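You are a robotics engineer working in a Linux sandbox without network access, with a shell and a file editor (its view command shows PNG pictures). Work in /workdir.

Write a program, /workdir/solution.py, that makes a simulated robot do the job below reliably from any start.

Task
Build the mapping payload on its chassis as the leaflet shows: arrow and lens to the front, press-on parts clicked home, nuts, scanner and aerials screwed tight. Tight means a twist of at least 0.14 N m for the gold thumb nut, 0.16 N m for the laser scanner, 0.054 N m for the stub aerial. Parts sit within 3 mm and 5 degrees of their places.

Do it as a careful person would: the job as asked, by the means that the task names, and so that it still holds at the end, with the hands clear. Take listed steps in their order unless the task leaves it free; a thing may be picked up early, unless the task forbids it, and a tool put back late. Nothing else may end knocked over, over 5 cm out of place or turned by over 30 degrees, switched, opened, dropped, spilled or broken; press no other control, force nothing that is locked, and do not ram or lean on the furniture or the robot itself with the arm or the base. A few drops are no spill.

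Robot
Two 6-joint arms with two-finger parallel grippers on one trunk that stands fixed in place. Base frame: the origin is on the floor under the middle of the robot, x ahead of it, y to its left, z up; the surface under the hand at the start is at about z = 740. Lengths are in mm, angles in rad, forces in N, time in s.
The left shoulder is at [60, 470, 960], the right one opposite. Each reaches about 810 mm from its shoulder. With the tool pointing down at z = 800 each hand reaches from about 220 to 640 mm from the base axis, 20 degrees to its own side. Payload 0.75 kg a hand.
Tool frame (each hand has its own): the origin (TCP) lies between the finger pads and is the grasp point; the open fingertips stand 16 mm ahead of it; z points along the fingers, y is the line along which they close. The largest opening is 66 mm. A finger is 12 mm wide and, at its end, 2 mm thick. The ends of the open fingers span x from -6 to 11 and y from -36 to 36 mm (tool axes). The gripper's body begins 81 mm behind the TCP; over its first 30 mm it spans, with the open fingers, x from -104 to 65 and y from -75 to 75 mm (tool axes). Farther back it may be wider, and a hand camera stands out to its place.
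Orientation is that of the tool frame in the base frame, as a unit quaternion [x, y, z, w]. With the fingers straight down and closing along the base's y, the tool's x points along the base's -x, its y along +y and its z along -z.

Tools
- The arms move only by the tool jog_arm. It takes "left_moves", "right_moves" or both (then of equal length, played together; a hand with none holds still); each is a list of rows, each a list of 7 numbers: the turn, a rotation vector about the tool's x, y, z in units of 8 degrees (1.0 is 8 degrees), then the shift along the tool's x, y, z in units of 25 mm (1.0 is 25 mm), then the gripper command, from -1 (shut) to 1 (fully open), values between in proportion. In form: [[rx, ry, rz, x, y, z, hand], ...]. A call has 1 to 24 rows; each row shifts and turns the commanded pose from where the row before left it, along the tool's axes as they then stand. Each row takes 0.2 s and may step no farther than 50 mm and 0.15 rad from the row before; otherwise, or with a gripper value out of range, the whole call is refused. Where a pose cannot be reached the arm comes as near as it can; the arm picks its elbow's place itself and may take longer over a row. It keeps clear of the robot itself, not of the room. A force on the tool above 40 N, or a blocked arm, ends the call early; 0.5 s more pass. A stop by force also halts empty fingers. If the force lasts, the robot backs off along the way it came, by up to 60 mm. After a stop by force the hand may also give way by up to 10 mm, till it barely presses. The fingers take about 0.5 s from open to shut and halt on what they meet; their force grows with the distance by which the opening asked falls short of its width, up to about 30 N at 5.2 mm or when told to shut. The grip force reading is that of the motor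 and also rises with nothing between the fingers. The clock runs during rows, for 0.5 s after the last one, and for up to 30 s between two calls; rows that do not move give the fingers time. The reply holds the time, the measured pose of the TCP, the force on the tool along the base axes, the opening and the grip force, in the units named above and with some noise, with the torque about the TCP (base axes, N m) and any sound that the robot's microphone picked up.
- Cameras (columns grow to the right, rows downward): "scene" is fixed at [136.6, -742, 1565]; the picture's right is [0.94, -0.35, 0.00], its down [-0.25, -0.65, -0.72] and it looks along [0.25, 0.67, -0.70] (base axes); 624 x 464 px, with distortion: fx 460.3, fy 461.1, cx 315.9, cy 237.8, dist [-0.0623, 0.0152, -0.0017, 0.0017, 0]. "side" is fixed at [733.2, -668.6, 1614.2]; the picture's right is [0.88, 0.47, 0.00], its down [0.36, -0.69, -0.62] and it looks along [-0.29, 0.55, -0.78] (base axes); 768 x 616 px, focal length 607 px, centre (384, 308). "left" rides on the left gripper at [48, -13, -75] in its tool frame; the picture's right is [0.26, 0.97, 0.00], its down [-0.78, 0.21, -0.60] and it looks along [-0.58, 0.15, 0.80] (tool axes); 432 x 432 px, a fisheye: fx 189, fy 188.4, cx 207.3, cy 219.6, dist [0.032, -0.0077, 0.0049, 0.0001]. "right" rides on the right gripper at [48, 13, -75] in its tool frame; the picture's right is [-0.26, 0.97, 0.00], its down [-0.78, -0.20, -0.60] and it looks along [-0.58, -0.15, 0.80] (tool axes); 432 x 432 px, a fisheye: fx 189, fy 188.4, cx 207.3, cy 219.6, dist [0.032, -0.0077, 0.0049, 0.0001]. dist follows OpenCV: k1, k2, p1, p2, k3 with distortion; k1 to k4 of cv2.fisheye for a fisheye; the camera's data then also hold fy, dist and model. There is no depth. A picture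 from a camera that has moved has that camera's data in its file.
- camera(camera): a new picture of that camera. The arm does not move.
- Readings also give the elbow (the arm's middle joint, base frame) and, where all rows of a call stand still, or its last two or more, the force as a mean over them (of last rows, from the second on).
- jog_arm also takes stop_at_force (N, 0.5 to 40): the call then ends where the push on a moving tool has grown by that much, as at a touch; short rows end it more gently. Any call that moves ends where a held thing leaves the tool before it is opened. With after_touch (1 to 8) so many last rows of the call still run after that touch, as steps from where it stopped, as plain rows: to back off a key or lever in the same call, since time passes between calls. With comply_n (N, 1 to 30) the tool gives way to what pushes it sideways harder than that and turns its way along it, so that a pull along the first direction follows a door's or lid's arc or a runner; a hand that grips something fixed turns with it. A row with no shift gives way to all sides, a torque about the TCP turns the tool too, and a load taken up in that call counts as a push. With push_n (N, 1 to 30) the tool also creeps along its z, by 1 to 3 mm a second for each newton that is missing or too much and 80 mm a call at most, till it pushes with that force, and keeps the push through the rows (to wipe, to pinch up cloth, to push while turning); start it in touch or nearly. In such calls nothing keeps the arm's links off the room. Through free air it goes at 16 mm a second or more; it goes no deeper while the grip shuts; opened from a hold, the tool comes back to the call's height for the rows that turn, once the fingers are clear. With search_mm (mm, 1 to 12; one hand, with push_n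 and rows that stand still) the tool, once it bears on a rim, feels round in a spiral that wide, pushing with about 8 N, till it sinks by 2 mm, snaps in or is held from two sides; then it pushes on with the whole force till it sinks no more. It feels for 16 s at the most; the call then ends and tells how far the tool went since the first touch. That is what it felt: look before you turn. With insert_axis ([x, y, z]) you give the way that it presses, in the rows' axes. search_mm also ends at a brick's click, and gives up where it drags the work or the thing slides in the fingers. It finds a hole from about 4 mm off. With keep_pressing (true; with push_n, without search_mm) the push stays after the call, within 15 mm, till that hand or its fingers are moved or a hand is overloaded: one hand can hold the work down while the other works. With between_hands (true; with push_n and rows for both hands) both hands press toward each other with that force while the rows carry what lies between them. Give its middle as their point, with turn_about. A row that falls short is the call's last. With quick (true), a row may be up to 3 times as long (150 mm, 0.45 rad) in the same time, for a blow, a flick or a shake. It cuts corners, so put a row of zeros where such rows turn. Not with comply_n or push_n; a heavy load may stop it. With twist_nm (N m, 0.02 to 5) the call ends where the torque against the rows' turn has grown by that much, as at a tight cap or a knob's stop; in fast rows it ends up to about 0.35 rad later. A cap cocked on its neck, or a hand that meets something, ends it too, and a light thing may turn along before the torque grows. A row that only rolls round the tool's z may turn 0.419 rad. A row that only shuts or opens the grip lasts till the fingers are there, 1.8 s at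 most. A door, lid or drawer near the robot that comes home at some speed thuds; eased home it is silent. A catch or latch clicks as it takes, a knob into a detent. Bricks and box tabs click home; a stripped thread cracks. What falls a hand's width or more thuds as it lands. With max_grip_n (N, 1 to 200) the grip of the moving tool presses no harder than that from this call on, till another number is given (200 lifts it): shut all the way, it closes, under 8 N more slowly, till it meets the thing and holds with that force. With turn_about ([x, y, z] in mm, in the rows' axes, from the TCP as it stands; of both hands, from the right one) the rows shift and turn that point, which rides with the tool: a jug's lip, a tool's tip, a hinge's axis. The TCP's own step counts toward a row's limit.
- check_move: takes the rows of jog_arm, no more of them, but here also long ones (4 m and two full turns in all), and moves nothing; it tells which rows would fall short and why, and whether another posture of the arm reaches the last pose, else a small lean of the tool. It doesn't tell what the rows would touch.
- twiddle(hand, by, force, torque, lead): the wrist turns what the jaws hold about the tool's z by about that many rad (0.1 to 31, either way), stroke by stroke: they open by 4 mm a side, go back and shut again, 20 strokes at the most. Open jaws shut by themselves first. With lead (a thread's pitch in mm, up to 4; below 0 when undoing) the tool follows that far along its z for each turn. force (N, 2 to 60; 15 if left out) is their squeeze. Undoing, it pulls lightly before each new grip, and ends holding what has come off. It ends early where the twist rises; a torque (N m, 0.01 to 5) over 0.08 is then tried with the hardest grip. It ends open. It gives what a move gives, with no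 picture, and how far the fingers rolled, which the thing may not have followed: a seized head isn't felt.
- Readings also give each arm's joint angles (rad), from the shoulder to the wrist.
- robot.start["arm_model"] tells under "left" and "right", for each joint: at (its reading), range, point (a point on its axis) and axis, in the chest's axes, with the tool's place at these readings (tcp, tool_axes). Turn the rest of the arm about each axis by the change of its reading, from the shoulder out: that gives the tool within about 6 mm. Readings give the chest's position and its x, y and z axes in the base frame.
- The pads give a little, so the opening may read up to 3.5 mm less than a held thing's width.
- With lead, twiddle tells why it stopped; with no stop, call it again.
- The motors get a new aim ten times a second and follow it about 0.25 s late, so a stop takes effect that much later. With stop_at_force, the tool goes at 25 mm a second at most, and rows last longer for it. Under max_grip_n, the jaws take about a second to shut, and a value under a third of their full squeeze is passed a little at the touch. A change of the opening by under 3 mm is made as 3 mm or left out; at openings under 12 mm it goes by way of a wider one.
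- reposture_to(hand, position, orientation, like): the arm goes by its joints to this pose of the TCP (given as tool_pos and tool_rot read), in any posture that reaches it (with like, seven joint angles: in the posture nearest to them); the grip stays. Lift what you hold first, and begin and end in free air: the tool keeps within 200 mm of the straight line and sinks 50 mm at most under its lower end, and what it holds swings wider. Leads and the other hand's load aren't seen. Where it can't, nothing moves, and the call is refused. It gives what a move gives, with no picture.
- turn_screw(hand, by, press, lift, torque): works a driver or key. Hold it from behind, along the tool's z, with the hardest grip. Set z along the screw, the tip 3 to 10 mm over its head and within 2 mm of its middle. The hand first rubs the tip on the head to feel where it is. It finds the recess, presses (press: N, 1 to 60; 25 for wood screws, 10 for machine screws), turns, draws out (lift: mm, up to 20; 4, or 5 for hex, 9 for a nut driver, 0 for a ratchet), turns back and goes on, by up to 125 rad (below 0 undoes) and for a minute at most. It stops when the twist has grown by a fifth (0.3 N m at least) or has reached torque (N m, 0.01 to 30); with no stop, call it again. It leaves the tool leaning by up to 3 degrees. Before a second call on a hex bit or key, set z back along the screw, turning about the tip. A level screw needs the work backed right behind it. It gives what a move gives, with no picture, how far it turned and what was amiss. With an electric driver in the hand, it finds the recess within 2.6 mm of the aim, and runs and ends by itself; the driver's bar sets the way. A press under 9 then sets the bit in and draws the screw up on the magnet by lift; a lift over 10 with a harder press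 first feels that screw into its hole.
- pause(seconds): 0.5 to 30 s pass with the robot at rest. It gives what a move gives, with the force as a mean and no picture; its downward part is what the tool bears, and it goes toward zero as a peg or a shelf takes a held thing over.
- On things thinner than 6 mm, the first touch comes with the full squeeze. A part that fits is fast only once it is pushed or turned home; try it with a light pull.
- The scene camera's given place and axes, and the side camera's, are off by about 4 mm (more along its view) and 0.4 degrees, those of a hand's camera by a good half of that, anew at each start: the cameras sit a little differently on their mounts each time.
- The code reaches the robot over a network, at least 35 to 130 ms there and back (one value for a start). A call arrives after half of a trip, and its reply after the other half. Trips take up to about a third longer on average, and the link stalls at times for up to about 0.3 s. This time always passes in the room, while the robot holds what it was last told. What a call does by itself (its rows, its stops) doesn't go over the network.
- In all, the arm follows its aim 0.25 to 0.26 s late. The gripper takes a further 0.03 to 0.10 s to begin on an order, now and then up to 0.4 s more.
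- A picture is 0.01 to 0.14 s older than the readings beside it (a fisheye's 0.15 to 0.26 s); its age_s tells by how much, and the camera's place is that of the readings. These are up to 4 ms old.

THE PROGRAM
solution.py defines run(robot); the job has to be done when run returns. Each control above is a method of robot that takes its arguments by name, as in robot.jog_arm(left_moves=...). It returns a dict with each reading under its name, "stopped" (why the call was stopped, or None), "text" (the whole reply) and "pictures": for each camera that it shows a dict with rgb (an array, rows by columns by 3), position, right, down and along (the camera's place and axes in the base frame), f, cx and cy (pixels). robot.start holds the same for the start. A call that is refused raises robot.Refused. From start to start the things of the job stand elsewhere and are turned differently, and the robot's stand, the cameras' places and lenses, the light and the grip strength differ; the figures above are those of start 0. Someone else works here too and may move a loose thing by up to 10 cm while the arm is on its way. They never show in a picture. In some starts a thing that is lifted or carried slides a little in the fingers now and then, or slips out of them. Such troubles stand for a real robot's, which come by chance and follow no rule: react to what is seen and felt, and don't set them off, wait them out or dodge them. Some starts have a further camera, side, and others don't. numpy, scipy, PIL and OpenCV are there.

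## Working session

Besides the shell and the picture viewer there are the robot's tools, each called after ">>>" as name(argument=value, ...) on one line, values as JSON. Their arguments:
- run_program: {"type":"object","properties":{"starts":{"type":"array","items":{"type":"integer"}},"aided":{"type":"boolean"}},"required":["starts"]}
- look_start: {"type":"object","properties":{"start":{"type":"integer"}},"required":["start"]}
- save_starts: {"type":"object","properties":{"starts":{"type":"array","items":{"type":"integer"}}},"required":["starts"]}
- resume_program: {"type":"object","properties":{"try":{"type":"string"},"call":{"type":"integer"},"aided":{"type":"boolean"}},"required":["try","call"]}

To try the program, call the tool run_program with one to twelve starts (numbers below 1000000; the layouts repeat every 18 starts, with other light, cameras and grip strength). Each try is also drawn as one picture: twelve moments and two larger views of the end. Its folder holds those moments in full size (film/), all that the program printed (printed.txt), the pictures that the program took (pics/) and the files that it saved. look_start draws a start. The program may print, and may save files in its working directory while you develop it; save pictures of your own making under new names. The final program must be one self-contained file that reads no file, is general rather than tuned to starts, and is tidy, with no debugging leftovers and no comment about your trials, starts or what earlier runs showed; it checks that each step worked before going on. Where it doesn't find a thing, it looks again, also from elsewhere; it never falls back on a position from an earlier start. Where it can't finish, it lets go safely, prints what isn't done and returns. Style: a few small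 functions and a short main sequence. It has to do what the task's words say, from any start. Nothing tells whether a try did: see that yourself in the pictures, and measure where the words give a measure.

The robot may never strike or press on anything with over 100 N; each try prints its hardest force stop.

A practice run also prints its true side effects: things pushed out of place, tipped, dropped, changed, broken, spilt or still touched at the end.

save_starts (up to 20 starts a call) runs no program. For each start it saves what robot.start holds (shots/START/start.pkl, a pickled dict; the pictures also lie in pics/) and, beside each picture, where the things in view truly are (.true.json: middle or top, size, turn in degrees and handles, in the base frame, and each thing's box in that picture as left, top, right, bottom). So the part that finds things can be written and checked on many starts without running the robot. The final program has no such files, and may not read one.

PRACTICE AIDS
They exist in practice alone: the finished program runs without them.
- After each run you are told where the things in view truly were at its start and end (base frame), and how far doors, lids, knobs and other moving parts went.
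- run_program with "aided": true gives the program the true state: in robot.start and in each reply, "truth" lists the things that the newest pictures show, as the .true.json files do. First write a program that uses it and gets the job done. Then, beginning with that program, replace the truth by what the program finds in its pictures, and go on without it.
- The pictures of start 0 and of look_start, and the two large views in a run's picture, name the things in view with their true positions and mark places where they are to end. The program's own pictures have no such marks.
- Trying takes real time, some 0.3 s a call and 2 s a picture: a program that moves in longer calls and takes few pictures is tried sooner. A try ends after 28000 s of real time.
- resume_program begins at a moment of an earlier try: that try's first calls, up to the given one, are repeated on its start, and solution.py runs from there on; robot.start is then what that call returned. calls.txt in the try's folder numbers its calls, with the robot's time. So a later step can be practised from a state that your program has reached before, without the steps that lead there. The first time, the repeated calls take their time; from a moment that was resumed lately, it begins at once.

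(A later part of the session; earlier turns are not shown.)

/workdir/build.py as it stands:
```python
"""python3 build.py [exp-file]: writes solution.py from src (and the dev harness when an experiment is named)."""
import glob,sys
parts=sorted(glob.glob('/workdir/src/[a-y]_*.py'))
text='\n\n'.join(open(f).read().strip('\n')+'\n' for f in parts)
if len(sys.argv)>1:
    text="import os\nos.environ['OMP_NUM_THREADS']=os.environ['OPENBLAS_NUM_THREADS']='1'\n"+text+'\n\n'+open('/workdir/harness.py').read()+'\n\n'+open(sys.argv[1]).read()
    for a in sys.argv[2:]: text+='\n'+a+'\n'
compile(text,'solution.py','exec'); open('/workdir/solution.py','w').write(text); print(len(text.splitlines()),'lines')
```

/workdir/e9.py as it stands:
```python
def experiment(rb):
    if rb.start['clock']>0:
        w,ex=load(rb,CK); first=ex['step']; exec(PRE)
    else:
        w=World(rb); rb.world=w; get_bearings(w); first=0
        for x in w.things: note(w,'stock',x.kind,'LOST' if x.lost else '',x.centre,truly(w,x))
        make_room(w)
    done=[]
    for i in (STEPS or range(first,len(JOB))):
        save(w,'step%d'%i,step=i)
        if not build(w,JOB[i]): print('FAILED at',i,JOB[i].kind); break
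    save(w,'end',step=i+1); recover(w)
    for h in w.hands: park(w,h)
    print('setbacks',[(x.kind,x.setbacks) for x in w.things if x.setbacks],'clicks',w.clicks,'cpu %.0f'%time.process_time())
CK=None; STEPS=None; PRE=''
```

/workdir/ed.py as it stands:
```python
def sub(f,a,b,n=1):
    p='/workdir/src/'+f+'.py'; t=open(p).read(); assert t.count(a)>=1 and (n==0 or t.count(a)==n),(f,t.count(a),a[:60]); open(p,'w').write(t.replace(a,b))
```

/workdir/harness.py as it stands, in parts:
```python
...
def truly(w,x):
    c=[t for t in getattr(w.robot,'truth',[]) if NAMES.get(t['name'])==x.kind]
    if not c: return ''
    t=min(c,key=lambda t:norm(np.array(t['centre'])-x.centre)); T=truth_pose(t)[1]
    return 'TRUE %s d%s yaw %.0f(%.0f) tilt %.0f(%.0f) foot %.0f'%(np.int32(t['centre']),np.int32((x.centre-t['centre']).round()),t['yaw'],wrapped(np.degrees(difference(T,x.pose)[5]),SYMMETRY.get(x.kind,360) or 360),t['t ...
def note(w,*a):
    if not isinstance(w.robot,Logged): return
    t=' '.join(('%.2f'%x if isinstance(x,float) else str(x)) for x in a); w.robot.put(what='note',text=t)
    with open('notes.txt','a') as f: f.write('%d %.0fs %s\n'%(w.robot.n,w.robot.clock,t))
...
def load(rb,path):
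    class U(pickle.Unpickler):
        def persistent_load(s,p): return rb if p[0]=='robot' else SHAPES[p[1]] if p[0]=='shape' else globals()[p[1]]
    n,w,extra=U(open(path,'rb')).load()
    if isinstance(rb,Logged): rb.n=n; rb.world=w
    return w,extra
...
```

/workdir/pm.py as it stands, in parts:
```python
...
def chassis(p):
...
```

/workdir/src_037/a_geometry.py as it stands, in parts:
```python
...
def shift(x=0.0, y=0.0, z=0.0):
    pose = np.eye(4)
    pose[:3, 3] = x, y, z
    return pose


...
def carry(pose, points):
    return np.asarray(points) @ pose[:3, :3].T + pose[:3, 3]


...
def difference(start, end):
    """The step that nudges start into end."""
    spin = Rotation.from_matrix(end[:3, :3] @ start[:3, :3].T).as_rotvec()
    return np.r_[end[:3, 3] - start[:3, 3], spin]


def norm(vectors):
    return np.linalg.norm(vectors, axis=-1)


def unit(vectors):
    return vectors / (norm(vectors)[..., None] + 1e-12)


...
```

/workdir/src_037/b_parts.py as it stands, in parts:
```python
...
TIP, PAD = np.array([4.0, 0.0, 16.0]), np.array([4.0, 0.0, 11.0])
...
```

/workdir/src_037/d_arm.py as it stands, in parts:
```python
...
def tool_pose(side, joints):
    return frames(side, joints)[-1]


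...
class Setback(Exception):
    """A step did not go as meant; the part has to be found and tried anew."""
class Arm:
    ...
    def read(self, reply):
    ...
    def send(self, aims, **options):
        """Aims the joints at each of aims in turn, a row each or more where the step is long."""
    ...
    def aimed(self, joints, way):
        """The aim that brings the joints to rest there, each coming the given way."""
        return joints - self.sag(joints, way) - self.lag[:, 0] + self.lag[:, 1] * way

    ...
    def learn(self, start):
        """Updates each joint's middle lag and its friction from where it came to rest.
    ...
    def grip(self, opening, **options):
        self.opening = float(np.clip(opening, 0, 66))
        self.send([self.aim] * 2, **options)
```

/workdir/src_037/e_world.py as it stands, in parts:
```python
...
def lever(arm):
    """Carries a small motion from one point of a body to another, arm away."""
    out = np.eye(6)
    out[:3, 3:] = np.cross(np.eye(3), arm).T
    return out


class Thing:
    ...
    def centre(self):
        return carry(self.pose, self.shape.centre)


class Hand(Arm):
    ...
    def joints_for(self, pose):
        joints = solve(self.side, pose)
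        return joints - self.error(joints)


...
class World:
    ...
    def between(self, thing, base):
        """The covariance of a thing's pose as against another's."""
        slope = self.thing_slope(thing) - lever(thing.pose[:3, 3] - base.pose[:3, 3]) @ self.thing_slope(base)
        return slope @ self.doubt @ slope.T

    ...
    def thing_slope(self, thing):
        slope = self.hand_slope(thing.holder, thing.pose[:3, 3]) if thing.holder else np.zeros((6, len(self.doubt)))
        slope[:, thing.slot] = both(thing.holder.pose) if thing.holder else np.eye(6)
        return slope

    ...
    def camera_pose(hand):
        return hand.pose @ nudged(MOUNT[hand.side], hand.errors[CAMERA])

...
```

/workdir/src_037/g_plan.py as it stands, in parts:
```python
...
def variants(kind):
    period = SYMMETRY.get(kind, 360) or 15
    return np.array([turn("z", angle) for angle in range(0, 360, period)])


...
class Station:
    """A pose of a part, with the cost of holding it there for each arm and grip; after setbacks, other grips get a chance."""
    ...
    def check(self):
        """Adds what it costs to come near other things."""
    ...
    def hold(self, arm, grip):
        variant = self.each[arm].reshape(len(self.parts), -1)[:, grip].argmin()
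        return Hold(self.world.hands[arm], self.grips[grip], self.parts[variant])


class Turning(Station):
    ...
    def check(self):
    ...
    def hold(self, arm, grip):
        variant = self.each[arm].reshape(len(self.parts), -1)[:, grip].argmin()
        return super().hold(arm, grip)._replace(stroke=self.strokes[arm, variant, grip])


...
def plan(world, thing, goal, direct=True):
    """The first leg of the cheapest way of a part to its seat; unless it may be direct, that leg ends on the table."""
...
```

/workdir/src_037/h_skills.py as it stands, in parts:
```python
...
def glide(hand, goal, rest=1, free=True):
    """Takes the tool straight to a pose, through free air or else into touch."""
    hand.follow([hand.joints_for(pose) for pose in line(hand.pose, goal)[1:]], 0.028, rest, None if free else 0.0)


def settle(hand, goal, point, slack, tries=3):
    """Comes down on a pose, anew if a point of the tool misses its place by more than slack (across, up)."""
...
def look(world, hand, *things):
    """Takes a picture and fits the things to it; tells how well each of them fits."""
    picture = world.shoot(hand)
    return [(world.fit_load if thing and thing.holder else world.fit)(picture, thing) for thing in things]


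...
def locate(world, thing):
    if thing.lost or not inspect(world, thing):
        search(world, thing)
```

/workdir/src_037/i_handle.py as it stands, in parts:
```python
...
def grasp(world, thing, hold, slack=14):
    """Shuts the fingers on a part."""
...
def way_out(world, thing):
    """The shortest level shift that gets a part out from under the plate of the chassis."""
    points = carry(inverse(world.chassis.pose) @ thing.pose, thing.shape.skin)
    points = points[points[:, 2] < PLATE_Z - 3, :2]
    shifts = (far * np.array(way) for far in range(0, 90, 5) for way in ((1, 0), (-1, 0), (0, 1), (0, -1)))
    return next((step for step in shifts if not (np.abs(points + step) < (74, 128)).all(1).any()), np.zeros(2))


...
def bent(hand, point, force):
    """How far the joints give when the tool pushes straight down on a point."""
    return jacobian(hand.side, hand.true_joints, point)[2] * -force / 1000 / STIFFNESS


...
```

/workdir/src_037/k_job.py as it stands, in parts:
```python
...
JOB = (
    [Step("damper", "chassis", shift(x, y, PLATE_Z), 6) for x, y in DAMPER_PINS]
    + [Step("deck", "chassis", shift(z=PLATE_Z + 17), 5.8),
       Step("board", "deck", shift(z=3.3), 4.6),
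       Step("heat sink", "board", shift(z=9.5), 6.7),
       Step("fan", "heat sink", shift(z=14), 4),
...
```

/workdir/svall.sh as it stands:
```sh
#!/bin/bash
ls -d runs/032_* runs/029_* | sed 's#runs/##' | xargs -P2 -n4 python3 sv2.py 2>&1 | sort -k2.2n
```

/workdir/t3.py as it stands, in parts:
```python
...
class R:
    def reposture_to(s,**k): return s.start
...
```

View /workdir/v/m.png

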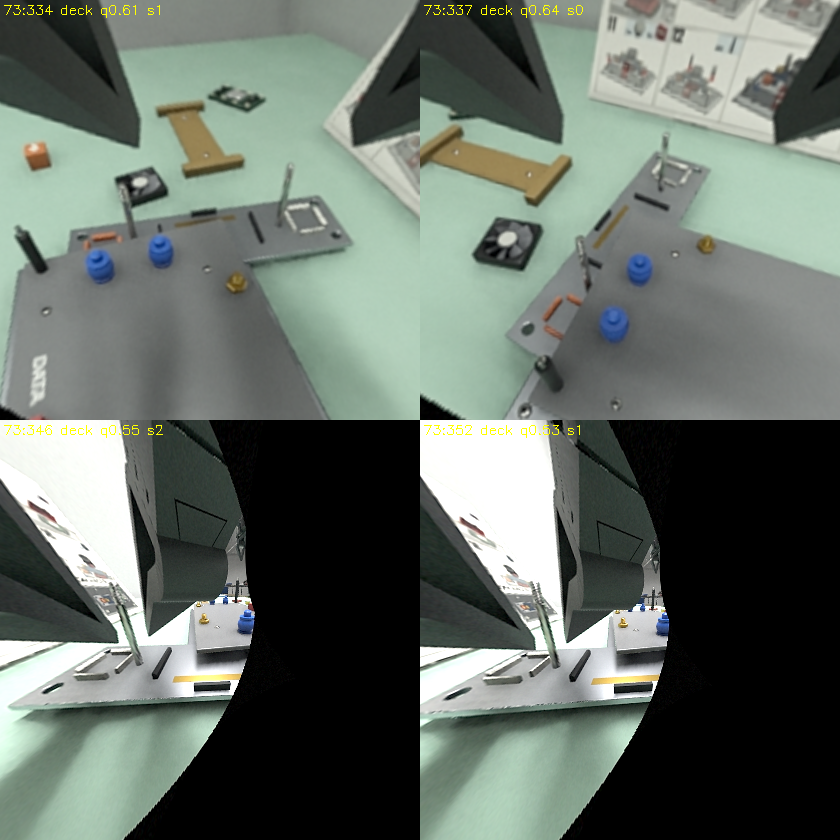

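```bash
cd /workdir && cat > p38.py <<'E'
from ed import sub
# arm: outright aiming, hops, Cartesian hold-up test
sub('d_arm','''    def anchor(self):
        """Tells the arm outright to stay where it is; the rows only change its aim by steps, whose errors add up."""
        self.goal, self.way = self.joints.copy(), np.zeros(6)
        aim = self.aimed(self.joints, self.way)
        pose = tool_pose(self.side, aim)
        with contextlib.suppress(self.robot.Refused):
            self.read(self.robot.reposture_to(
                hand=self.side, position=pose[:3, 3].tolist(), orientation=Rotation.from_matrix(pose[:3, :3]).as_quat().tolist(),
                like=np.insert(aim * self.signs, 2, 0).tolist()))
            self.aim = aim
''','''    def aim_at(self, aim):
        """Tells the joints outright where to go; the rows only change their aim by steps, whose errors add up."""
        pose = tool_pose(self.side, aim)
        try:
            self.read(self.robot.reposture_to(
                hand=self.side, position=pose[:3, 3].tolist(), orientation=Rotation.from_matrix(pose[:3, :3]).as_quat().tolist(),
                like=np.insert(aim * self.signs, 2, 0).tolist()))
            self.aim = aim
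        except self.robot.Refused:
            self.send([aim])

    def anchor(self):
        """Tells the arm to stay where it is."""
        self.goal, self.way = self.joints.copy(), np.zeros(6)
        self.aim_at(self.aimed(self.joints, self.way))

    def hop(self, joints):
        """Takes the joints a short way through free air."""
        start = self.joints
        self.goal, self.way = joints, np.where(np.abs(joints - start) > 1e-4, np.sign(joints - start), self.way)
        self.aim_at(self.aimed(joints, self.way))
        if self.stopped:
            raise Setback(f"the {self.side} arm was held up")
        self.learn(start)
''')
sub('d_arm','''        if push is None and (self.stopped or np.abs(self.aim - self.joints).max() > 0.1):
            raise Setback(f"the {self.side} arm was held up")
        if push is None:
            self.learn(start)
''','''        if push is None:
            miss = difference(tool_pose(self.side, points[-1]), tool_pose(self.side, self.joints))
            if self.stopped or norm(miss[:3]) > 22 or norm(miss[3:]) > 0.12:
                raise Setback(f"the {self.side} arm was held up")
            self.learn(start)
''')
sub('h_skills','''def settle(hand, goal, point, slack, tries=3):
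    """Comes down on a pose, anew if a point of the tool misses its place by more than slack (across, up)."""
    for left in range(tries - 1, -1, -1):
        glide(hand, goal)
        miss = carry(hand.pose, point) - carry(goal, point)
        if not left or (norm(miss[:2]) < slack[0] and abs(miss[2]) < slack[1]):
            return miss
        glide(hand, shift(z=8) @ goal, rest=0)
''','''def settle(hand, goal, across, up):
    """Comes down on a pose anew till the fingertips are near enough, asking less each time; tells whether they get there."""
    blocked = 0
    for leniency in np.linspace(1, 2.6, 9):
        miss = carry(hand.pose, TIP) - carry(goal, TIP)
        note(hand.robot.world, "settle", miss)
        if norm(miss[:2]) < leniency * across and abs(miss[2]) < leniency * up:
            return True
        blocked = (blocked + 1) * (miss[2] > 4.5)
        if blocked > 2:
            break
        hand.hop(hand.joints_for(shift(z=10) @ goal))
        hand.hop(hand.joints_for(goal))
    return False
''')
sub('i_handle','''    miss = settle(hand, thing.pose @ grip.pose, TIP, (1.3, 1.0))
    quality = look(world, hand, thing)[0]
    note(world, "at", thing.kind, hand.side, "miss", miss, "q", quality)
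    if norm(miss) > 4:
        raise Setback(f"the fingers do not get round the {thing.kind}")
    hand.grip(0)
''','''    glide(hand, thing.pose @ grip.pose)
    if not settle(hand, thing.pose @ grip.pose, 1.3, 1.0):
        raise Setback(f"the fingers do not get round the {thing.kind}")
    look(world, hand, thing)
    note(world, "at", thing.kind, hand.side, "miss", carry(hand.pose, TIP) - carry(thing.pose @ grip.pose, TIP))
    hand.grip(0)
''')
sub('i_handle','''    settle(hand, shift(z=3) @ thing.pose @ grip.pose, TIP, (1.2, 2.0))
''','''    glide(hand, shift(z=3) @ thing.pose @ grip.pose)
    settle(hand, shift(z=3) @ thing.pose @ grip.pose, 1.2, 2.0)
''')
sub('j_screw','''    for slack in (1.5, 2.5, 2.5, 3.5):
        note(world, "regrip", carry(hand.pose, TIP) - carry(thing.pose @ hold.grip.pose, TIP))
        if norm(carry(hand.pose, TIP) - carry(thing.pose @ hold.grip.pose, TIP)) < slack:
            break
        glide(hand, thing.pose @ hold.grip.pose)
    else:
        raise''','''    if not settle(hand, thing.pose @ hold.grip.pose, 1.4, 1.6):
        raise''')
sub('j_screw','bent(hand, pivot, 3 if thing.turns < 1 else 2)','bent(hand, pivot, 3)')
sub('e_world','''        hand, scene = picture.hand, self.scene(picture.hand)
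        picture.pose = self.camera_pose(hand)
''','''        if thing and thing.lost:
            return 0.0
        hand, scene = picture.hand, self.scene(picture.hand)
        picture.pose = self.camera_pose(hand)
''')
sub('e_world','''    def between(self, thing, base):
        """The covariance of a thing's pose as against another's."""
        slope = self.thing_slope(thing) - lever(thing.pose[:3, 3] - base.pose[:3, 3]) @ self.thing_slope(base)
        return slope @ self.doubt @ slope.T

''','')
sub('k_job','''    """Whether a part already stands in its opening, the right way round."""
    misses = np.array([difference(seat @ variant, thing.pose) for variant in variants(thing.kind)])
    return norm(misses[0, :2]) < 3.5 and -3 < misses[0, 2] < min(rim, 9) and norm(misses[:, 3:]).min() < 0.2
''','''    """Whether a part already stands in its opening, the right way round; one that was screwed on is given more doubt."""
    misses = np.array([difference(seat @ variant, thing.pose) for variant in variants(thing.kind)]) / (2.2 if thing.turns > 0.5 else 1)
    return norm(misses[0, :2]) < 3.5 and -3 < misses[0, 2] < min(rim, 9) and norm(misses[:, 3:]).min() < 0.2
''')
sub('k_job','''def build(world, step):
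    """Builds one part in, with several tries; tells whether that worked."""
    seat = (next(part for part in world.things if part.kind == step.base).pose @ step.seat)[:3, 3]
    for hand in world.hands:
        hand.clicks = 0
    for _ in range(8):
        loose = [part for part in world.things if part.kind == step.kind and part not in world.built]
        thing = min(loose, key=lambda part: norm(part.centre - seat) + 200 * (part.setbacks // 3))
        try:
''','''def part_for(world, step):
    """The loose part nearest to a seat; one that gives trouble makes way for its like, unless it is on that seat."""
    seat = (base_of(world, step).pose @ step.seat)[:2, 3]
    ways = {part: norm(part.centre[:2] - seat) for part in world.things if part.kind == step.kind and part not in world.built}
    return min(ways, key=lambda part: ways[part] + 200 * (part.setbacks // 3) * (ways[part] > 10))


def build(world, step):
    """Builds one part in, with several tries; tells whether that worked."""
    for hand in world.hands:
        hand.clicks = 0
    for _ in range(12):
        thing = part_for(world, step)
        try:
''')
sub('k_job','''def install(world, thing, step):
    base = next(part for part in world.things if part.kind == step.base)
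''','''def base_of(world, step):
    return next(part for part in world.things if part.kind == step.base)


def install(world, thing, step):
    base = base_of(world, step)
''')
E
python3 p38.py && python3 build.py e9.py && grep -n "CHECKPOINT" runs/034_start73/notes.txt | head -8
```

```text
2409 lines
44:94 146s CHECKPOINT step0 call 94
71:160 264s CHECKPOINT step1 call 160
93:201 315s CHECKPOINT step2 call 201
119:263 405s CHECKPOINT step3 call 263
147:330 498s CHECKPOINT step4 call 330
183:425 648s CHECKPOINT step5 call 425
203:467 710s CHECKPOINT step6 call 467
222:510 768s CHECKPOINT step7 call 510
```

```bash
cd /workdir && cat > e12.py <<'E'
def experiment(rb):
    w,ex=load(rb,CK); x=next(t for t in w.things if t.kind=='deck'); locate(w,x); print(truly(w,x))
    goal=Station(w,x,w.chassis.pose@JOB[4].seat,8).check(); leg=plan(w,x,goal); hold=leg.take; h=hold.hand
    print('grip',(hold.part@hold.grip.pose)[:3,3],(hold.part@hold.grip.pose)[:3,2],(hold.part@hold.grip.pose)[:3,1]); aside=way_out(w,x); print(aside)
    grasp(w,x,hold); look(w,h,x); print('gripped',truly(w,x))
    glide(h,shift(z=LIFT)@h.pose,free=False); look(w,h,x); print('lifted',h.pose[:3,3],h.force,truly(w,x)); T=h.pose
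    for k in range(1,7):
        glide(h,shift(0,10*k,0)@T,free=False); look(w,h,x); print(k,h.pose[:3,3],h.force,truly(w,x),way_out(w,x))
CK='/workdir/runs/034_start73/ck_step4.pkl'; LIFT=6
E
python3 build.py e12.py
```

```text
2403 lines
```

>>> resume_program(try="034_start73", call=330, aided=true)

```text
start 73: the program ran to its end; ended at 545 s after 34 calls; force stops 0; side effects: mp deck is still touched; picture: runs/038_start73/film.png
truly, at the start (base frame, mm): sensor deck middle [564.0, 70.0, 779.0], turned -6.0 degrees; red heat sink middle [469.0, 446.0, 749.0], turned 113.0 degrees; orange motion sensor middle [430.0, 233.0, 750.0], turned 6.0 degrees; blue bridge middle [377.0, -148.0, 767.0], turned 67.0 degrees; blue damper middle [384.0, -50.0, 748.0], turned -142.0 degrees; blue damper middle [436.0, 357.0, 748.0], turned -174.0 degrees; blue damper middle [349.0, 279.0, 748.0], turned -82.0 degrees; blue damper middle [364.0, 103.0, 748.0], turned 94.0 degrees; computer board middle [685.0, 318.0, 748.0], turned 123.0 degrees; small fan middle [524.0, 155.0, 746.0], turned -169.0 degrees; white camera middle [673.0, -276.0, 751.0], turned 106.0 degrees; gold thumb nut middle [557.0, -258.0, 746.0], turned -92.0 degrees; gold thumb nut middle [338.0, -292.0, 746.0], turned -78.0 degrees; laser scanner middle [489.0, -527.0, 766.0], turned -106.0 degrees; red data drive middle [350.0, -382.0, 746.0], turned 132.0 degrees; stub aerial middle [522.0, -351.0, 787.0], turned -90.0 degrees
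truly, at the end (base frame, mm): sensor deck middle [564.0, 115.0, 780.0], turned 8.0 degrees; red heat sink middle [469.0, 446.0, 749.0], turned 113.0 degrees; orange motion sensor middle [430.0, 233.0, 750.0], turned 6.0 degrees; blue bridge middle [377.0, -148.0, 767.0], turned 67.0 degrees; blue damper middle [524.0, 46.0, 777.0], turned 40.0 degrees; blue damper middle [486.0, -146.0, 777.0], turned -6.0 degrees; blue damper middle [524.0, -146.0, 777.0], turned 9.0 degrees; blue damper middle [486.0, 46.0, 777.0], turned 133.0 degrees; computer board middle [685.0, 318.0, 748.0], turned 123.0 degrees; small fan middle [524.0, 158.0, 746.0], turned -172.0 degrees; white camera middle [673.0, -276.0, 751.0], turned 106.0 degrees; gold thumb nut middle [557.0, -258.0, 746.0], turned -92.0 degrees; gold thumb nut middle [338.0, -292.0, 746.0], turned -78.0 degrees; laser scanner middle [489.0, -527.0, 766.0], turned -106.0 degrees; red data drive middle [350.0, -382.0, 746.0], turned 132.0 degrees; stub aerial middle [522.0, -351.0, 787.0], turned -90.0 degrees
TRUE [564  70 779] d[ 0 -4  0] yaw -6(-1) tilt 0(0) foot 748
grip [619.53  59.56 781.27] [ 0.28 -0.65 -0.71] [ 0.92  0.39 -0.  ]
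[ 0 40]
gripped TRUE [566  69 779] d[-1 -2  1] yaw -6(-1) tilt 0(1) foot 748
lifted [619.91  60.02 783.81] [11.  -6.1 -7.6] TRUE [565  70 781] d[-1 -3  0] yaw -6(-0) tilt 1(0) foot 748
1 [619.14  69.17 782.34] [15.9 -8.8 -7.4] TRUE [564  76 780] d[-1 -1  1] yaw -3(-2) tilt 1(1) foot 748 [ 0 35]
2 [618.81  77.9  782.88] [16.  -8.8 -6.7] TRUE [564  82 780] d[-1 -3 -1] yaw 0(-0) tilt 1(1) foot 747 [ 0 30]
3 [618.77  88.63 782.88] [16.1 -7.8 -7.5] TRUE [564  90 780] d[-2 -2  0] yaw 3(-1) tilt 1(1) foot 747 [ 0 25]
4 [618.81  98.08 782.72] [16.  -7.6 -7.1] TRUE [564  97 780] d[-2 -2  0] yaw 5(-1) tilt 1(1) foot 747 [ 0 20]
5 [619.09 108.63 781.98] [15.3 -7.3 -6.9] TRUE [565 107 779] d[-2 -3  0] yaw 7(-1) tilt 2(1) foot 747 [ 0 15]
6 [618.24 118.1  782.69] [14.6 -6.8 -6.9] TRUE [564 115 780] d[-2 -3 -1] yaw 8(-1) tilt 2(1) foot 747 [ 0 10]
```

```bash
cd /workdir && cat > p39.py <<'E'
from ed import sub
sub('i_handle','''def take(world, thing, hold):
    """Grips a part and lifts it."""
    hand, aside = hold.hand, way_out(world, thing)
    grasp(world, thing, hold)
    if aside.any():
        glide(hand, shift(*aside, 2) @ hand.pose, free=False)
    glide(hand, shift(z=30) @ hand.pose)
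''','''def draw_out(world, hand, thing):
    """Slides a held part out from under the plate; as it may swivel in the fingers, step by step."""
    pose = shift(z=3) @ hand.pose
    for _ in range(10):
        aside = way_out(world, thing)
        if not aside.any():
            return
        pose = shift(*13 * unit(aside)) @ pose
        glide(hand, pose, free=False)
        look(world, hand, thing)
        note(world, "drawn", aside, truly(world, thing))
    raise Setback(f"the {thing.kind} is caught under the chassis")


def take(world, thing, hold):
    """Grips a part and lifts it."""
    hand = hold.hand
    grasp(world, thing, hold)
    draw_out(world, hand, thing)
    glide(hand, shift(z=30) @ hand.pose)
''')
E
python3 p39.py && grep -n "def unit" -A3 src/a_geometry.py && grep -n "def shift" -A6 src/a_geometry.py && python3 build.py e9.py "CK='/workdir/runs/034_start73/ck_step4.pkl'" "STEPS=[4]"
```

```text
71:def unit(vectors):
72-    return vectors / (norm(vectors)[..., None] + 1e-12)
73-
74-
21:def shift(x=0.0, y=0.0, z=0.0):
22-    pose = np.eye(4)
23-    pose[:3, 3] = x, y, z
24-    return pose
25-
26-
27-def turn(axis, degrees):
2426 lines
```

>>> resume_program(try="034_start73", call=330, aided=true)

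```text
start 73: the program ran to its end; ended at 619 s after 86 calls; force stops 0; side effects: none; picture: runs/039_start73/film.png
truly, at the start (base frame, mm): sensor deck middle [564.0, 70.0, 779.0], turned -6.0 degrees; red heat sink middle [469.0, 446.0, 749.0], turned 113.0 degrees; orange motion sensor middle [430.0, 233.0, 750.0], turned 6.0 degrees; blue bridge middle [377.0, -148.0, 767.0], turned 67.0 degrees; blue damper middle [384.0, -50.0, 748.0], turned -142.0 degrees; blue damper middle [436.0, 357.0, 748.0], turned -174.0 degrees; blue damper middle [349.0, 279.0, 748.0], turned -82.0 degrees; blue damper middle [364.0, 103.0, 748.0], turned 94.0 degrees; computer board middle [685.0, 318.0, 748.0], turned 123.0 degrees; small fan middle [524.0, 155.0, 746.0], turned -169.0 degrees; white camera middle [673.0, -276.0, 751.0], turned 106.0 degrees; gold thumb nut middle [557.0, -258.0, 746.0], turned -92.0 degrees; gold thumb nut middle [338.0, -292.0, 746.0], turned -78.0 degrees; laser scanner middle [489.0, -527.0, 766.0], turned -106.0 degrees; red data drive middle [350.0, -382.0, 746.0], turned 132.0 degrees; stub aerial middle [522.0, -351.0, 787.0], turned -90.0 degrees
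truly, at the end (base frame, mm): sensor deck middle [505.0, -50.0, 814.0], turned -90.0 degrees; red heat sink middle [469.0, 446.0, 749.0], turned 113.0 degrees; orange motion sensor middle [430.0, 233.0, 750.0], turned 6.0 degrees; blue bridge middle [377.0, -148.0, 767.0], turned 67.0 degrees; blue damper middle [524.0, 46.0, 777.0], turned 40.0 degrees; blue damper middle [486.0, -146.0, 777.0], turned -6.0 degrees; blue damper middle [524.0, -146.0, 777.0], turned 9.0 degrees; blue damper middle [486.0, 46.0, 777.0], turned 133.0 degrees; computer board middle [685.0, 318.0, 748.0], turned 123.0 degrees; small fan middle [523.0, 169.0, 746.0], turned -174.0 degrees; white camera middle [673.0, -276.0, 751.0], turned 106.0 degrees; gold thumb nut middle [557.0, -258.0, 746.0], turned -92.0 degrees; gold thumb nut middle [338.0, -292.0, 746.0], turned -78.0 degrees; laser scanner middle [489.0, -527.0, 766.0], turned -106.0 degrees; red data drive middle [350.0, -382.0, 746.0], turned 132.0 degrees; stub aerial middle [522.0, -351.0, 787.0], turned -90.0 degrees
setbacks [] clicks 0 cpu 10
```

```bash
cd /workdir && python3 build.py e9.py && time ./svall.sh 2>&1 | tail -30
```

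```text
2422 lines
           ~~~~~~~~^^^^^
           ~~~~~~~~^^^^^
           ~~~~~~~~^^^^^
    w,ex=load(R(),run+'/ck_step0.pkl'); n0=pickle.load(open(run+'/log.pkl','rb')) and [r['n'] for r in log if r['what']=='note' and r['text'].startswith('found')][0]
    w,ex=load(R(),run+'/ck_step0.pkl'); n0=pickle.load(open(run+'/log.pkl','rb')) and [r['n'] for r in log if r['what']=='note' and r['text'].startswith('found')][0]
    w,ex=load(R(),run+'/ck_step0.pkl'); n0=pickle.load(open(run+'/log.pkl','rb')) and [r['n'] for r in log if r['what']=='note' and r['text'].startswith('found')][0]
    w,pics=surveyed(run); t0=time.time(); s=int(run.split('start')[1]); truth=[truth_pose(t) for t in truth_of(s%18)]
    w,pics=surveyed(run); t0=time.time(); s=int(run.split('start')[1]); truth=[truth_pose(t) for t in truth_of(s%18)]
    w,pics=surveyed(run); t0=time.time(); s=int(run.split('start')[1]); truth=[truth_pose(t) for t in truth_of(s%18)]
  File "/workdir/sv2.py", line 10, in surveyed
  File "/workdir/sv2.py", line 10, in surveyed
  File "/workdir/sv2.py", line 10, in surveyed
  File "/workdir/sv2.py", line 40, in <module>
  File "/workdir/sv2.py", line 40, in <module>
  File "/workdir/sv2.py", line 40, in <module>
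22 L4 34s leaf [764 -49]-2
24 L6 34s leaf [685  31]0
25 L7 34s leaf [698 134]6
30 L12 36s leaf [743 -61]5
32 L14 35s leaf [ 734 -125]-4
33 L15 34s leaf [666 -16]-0
35 L17 34s leaf [734 -27]0
41 L5 38s leaf [ 616 -104]1
46 L10 35s leaf [774  24]-5
IndexError: list index out of range
IndexError: list index out of range
IndexError: list index out of range
Traceback (most recent call last):
Traceback (most recent call last):
Traceback (most recent call last):
real	3m1.904s
user	5m24.658s
sys	0m1.781s
```

```bash
cd /workdir && cat svall.sh sv2.py
```

```text
#!/bin/bash
ls -d runs/032_* runs/029_* | sed 's#runs/##' | xargs -P2 -n4 python3 sv2.py 2>&1 | sort -k2.2n
from dev import *
from t3 import truth_of
from sv import ortho, raw_pose
class R: pass
def surveyed(run):
    run=sorted(glob.glob('/workdir/runs/%s'%run))[0]; log=readlog(run); cams={r['n']:r['reply']['pictures'] for r in log if r['what']=='camera'}
    if os.path.exists(run+'/ck_survey.pkl'):
        w,ex=load(R(),run+'/ck_survey.pkl'); lst=ex['pics']
    else:
        w,ex=load(R(),run+'/ck_step0.pkl'); n0=pickle.load(open(run+'/log.pkl','rb')) and [r['n'] for r in log if r['what']=='note' and r['text'].startswith('found')][0]
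        w.things=[w.chassis]; w.doubt=w.doubt[:54,:54].copy(); w.table=None; lst=[]
        for h in w.hands:
            for n in [n for n in cams if n<=n0 and h.side in cams[n]][-7:]:
                j=solve(h.side,Picture(cams[n][h.side]).pose@inverse(MOUNT[h.side]))
                lst.append((h.side,[(j,66) if x is h else (x.joints_for(PARKING[x.side]),66) for x in w.hands],n))
    pics=[]
    for side,moment,n in lst:
        h=[h for h in w.hands if h.side==side][0]; p=Picture(cams[n][side]); p.hand=h; p.moment=moment; p.shot=n; j=moment[w.hands.index(h)][0]
        p.tool=tool_pose(side,j+h.error(j)-h.errors[STRAY]); p.pose=p.tool@nudged(MOUNT[side],h.errors[CAMERA]); pics.append(p)
        with w.recalled(p): p.balance(w.scene(h))
    return w,pics
MARK={11:[(324,-157),(634,-204)],13:[(623,-80),(370,-558)],16:[(281,-182),(399,-30)],17:[(418,-33),(308,-368)],0:[(316,-276),(369,-225)],1:[(297,-103),(626,-228)],2:[(330,-86),(318,-495)],3:[(462,-185),(477,45)],4:[(360,-155),(288,-203)],6:[(476,-443),(601,-79)],7:[(264,-170),(336,-352)],12:[(662,-156),(645,-76)],14:[(443,-230),(437,-186)],15:[(572,-120),(576,-409)],5:[(568,29),(564,-318)],10:[(698,-331),(610,-390)],8:[(600,20),(276,-32)],9:[(384,32),(303,-114)]}
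def judge(w,truth):
    out=[]
    for x in w.things:
        c=[T for k,T in truth if k==x.kind]; sh=x.shape; bad='LOST' if x.lost else ''
        if c:
            T=min(c,key=lambda T:norm(carry(T,sh.centre)-x.centre)); d=x.centre-carry(T,sh.centre); yaw=wrapped(np.degrees(difference(T,x.pose)[5]),SYMMETRY.get(x.kind,360) or (360 if x.kind=='damper' else 1))
            if norm(d)>14 or abs(wrapped(yaw,180))>12: bad+='!!%s%.0f'%(d.round().astype(int),yaw)
        if x.kind=='leaflet': bad+=str(x.pose[:2,3].round().astype(int))+'%.0f'%heading(x.pose[:3,0])
        if bad: out.append(x.kind[:4]+' '+bad)
    return '; '.join(out)
def drawn(w,pics):
    im,_=ortho(w,pics,step=1.8); px=lambda P:np.c_[(680-P[:,1])/1.8,(880-P[:,0])/1.8].astype(np.int32)
    for x in w.known:
        h=cv2.convexHull(px(carry(x.pose,x.shape.points))); cv2.polylines(im,[h],True,(0,0,255)); cv2.putText(im,x.kind[:3],tuple(int(v) for v in h[0,0]),0,.35,(255,0,0))
    return im
if __name__=='__main__':
  for run in sys.argv[1:]:
    w,pics=surveyed(run); t0=time.time(); s=int(run.split('start')[1]); truth=[truth_pose(t) for t in truth_of(s%18)]
    truth+=[('rack',w.chassis.pose@shift(17,-273)),('cradle',w.chassis.pose@shift(97,283)),('aerial',w.chassis.pose@shift(17,-349,8))]
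    truth+=[('marker',shift(*m,740)) for m in MARK[s%18]]
    take_stock(w,pics)
    print(s,'L%d'%(s%18),'%.0fs'%(time.time()-t0),judge(w,truth),flush=True); cv2.imwrite('v/s%s.png'%s,drawn(w,pics))
```

```bash
cd /workdir && cat > svall.sh <<'E'
#!/bin/bash
ls -d ${@:-runs/032_* runs/029_* runs/034_*} | sed 's#runs/##' | xargs -P2 -n1 python3 sv2.py 2>/dev/null | sed 's/leaf [^;]*//' | sort -k2.2n
E
timeout 570 ./svall.sh runs/034_* runs/032_start{18,19,21,33} runs/029_start{2,8,9,11,13,16}
```

```text
18 L0 33s 
19 L1 35s 
21 L3 38s 
33 L15 34s 
58 L4 30s 
59 L5 36s 
61 L7 35s 
62 L8 36s 
65 L11 33s 
66 L12 36s 
67 L13 30s 
68 L14 36s 
69 L15 34s 
70 L16 34s 
73 L1 33s 
75 L3 34s 
```

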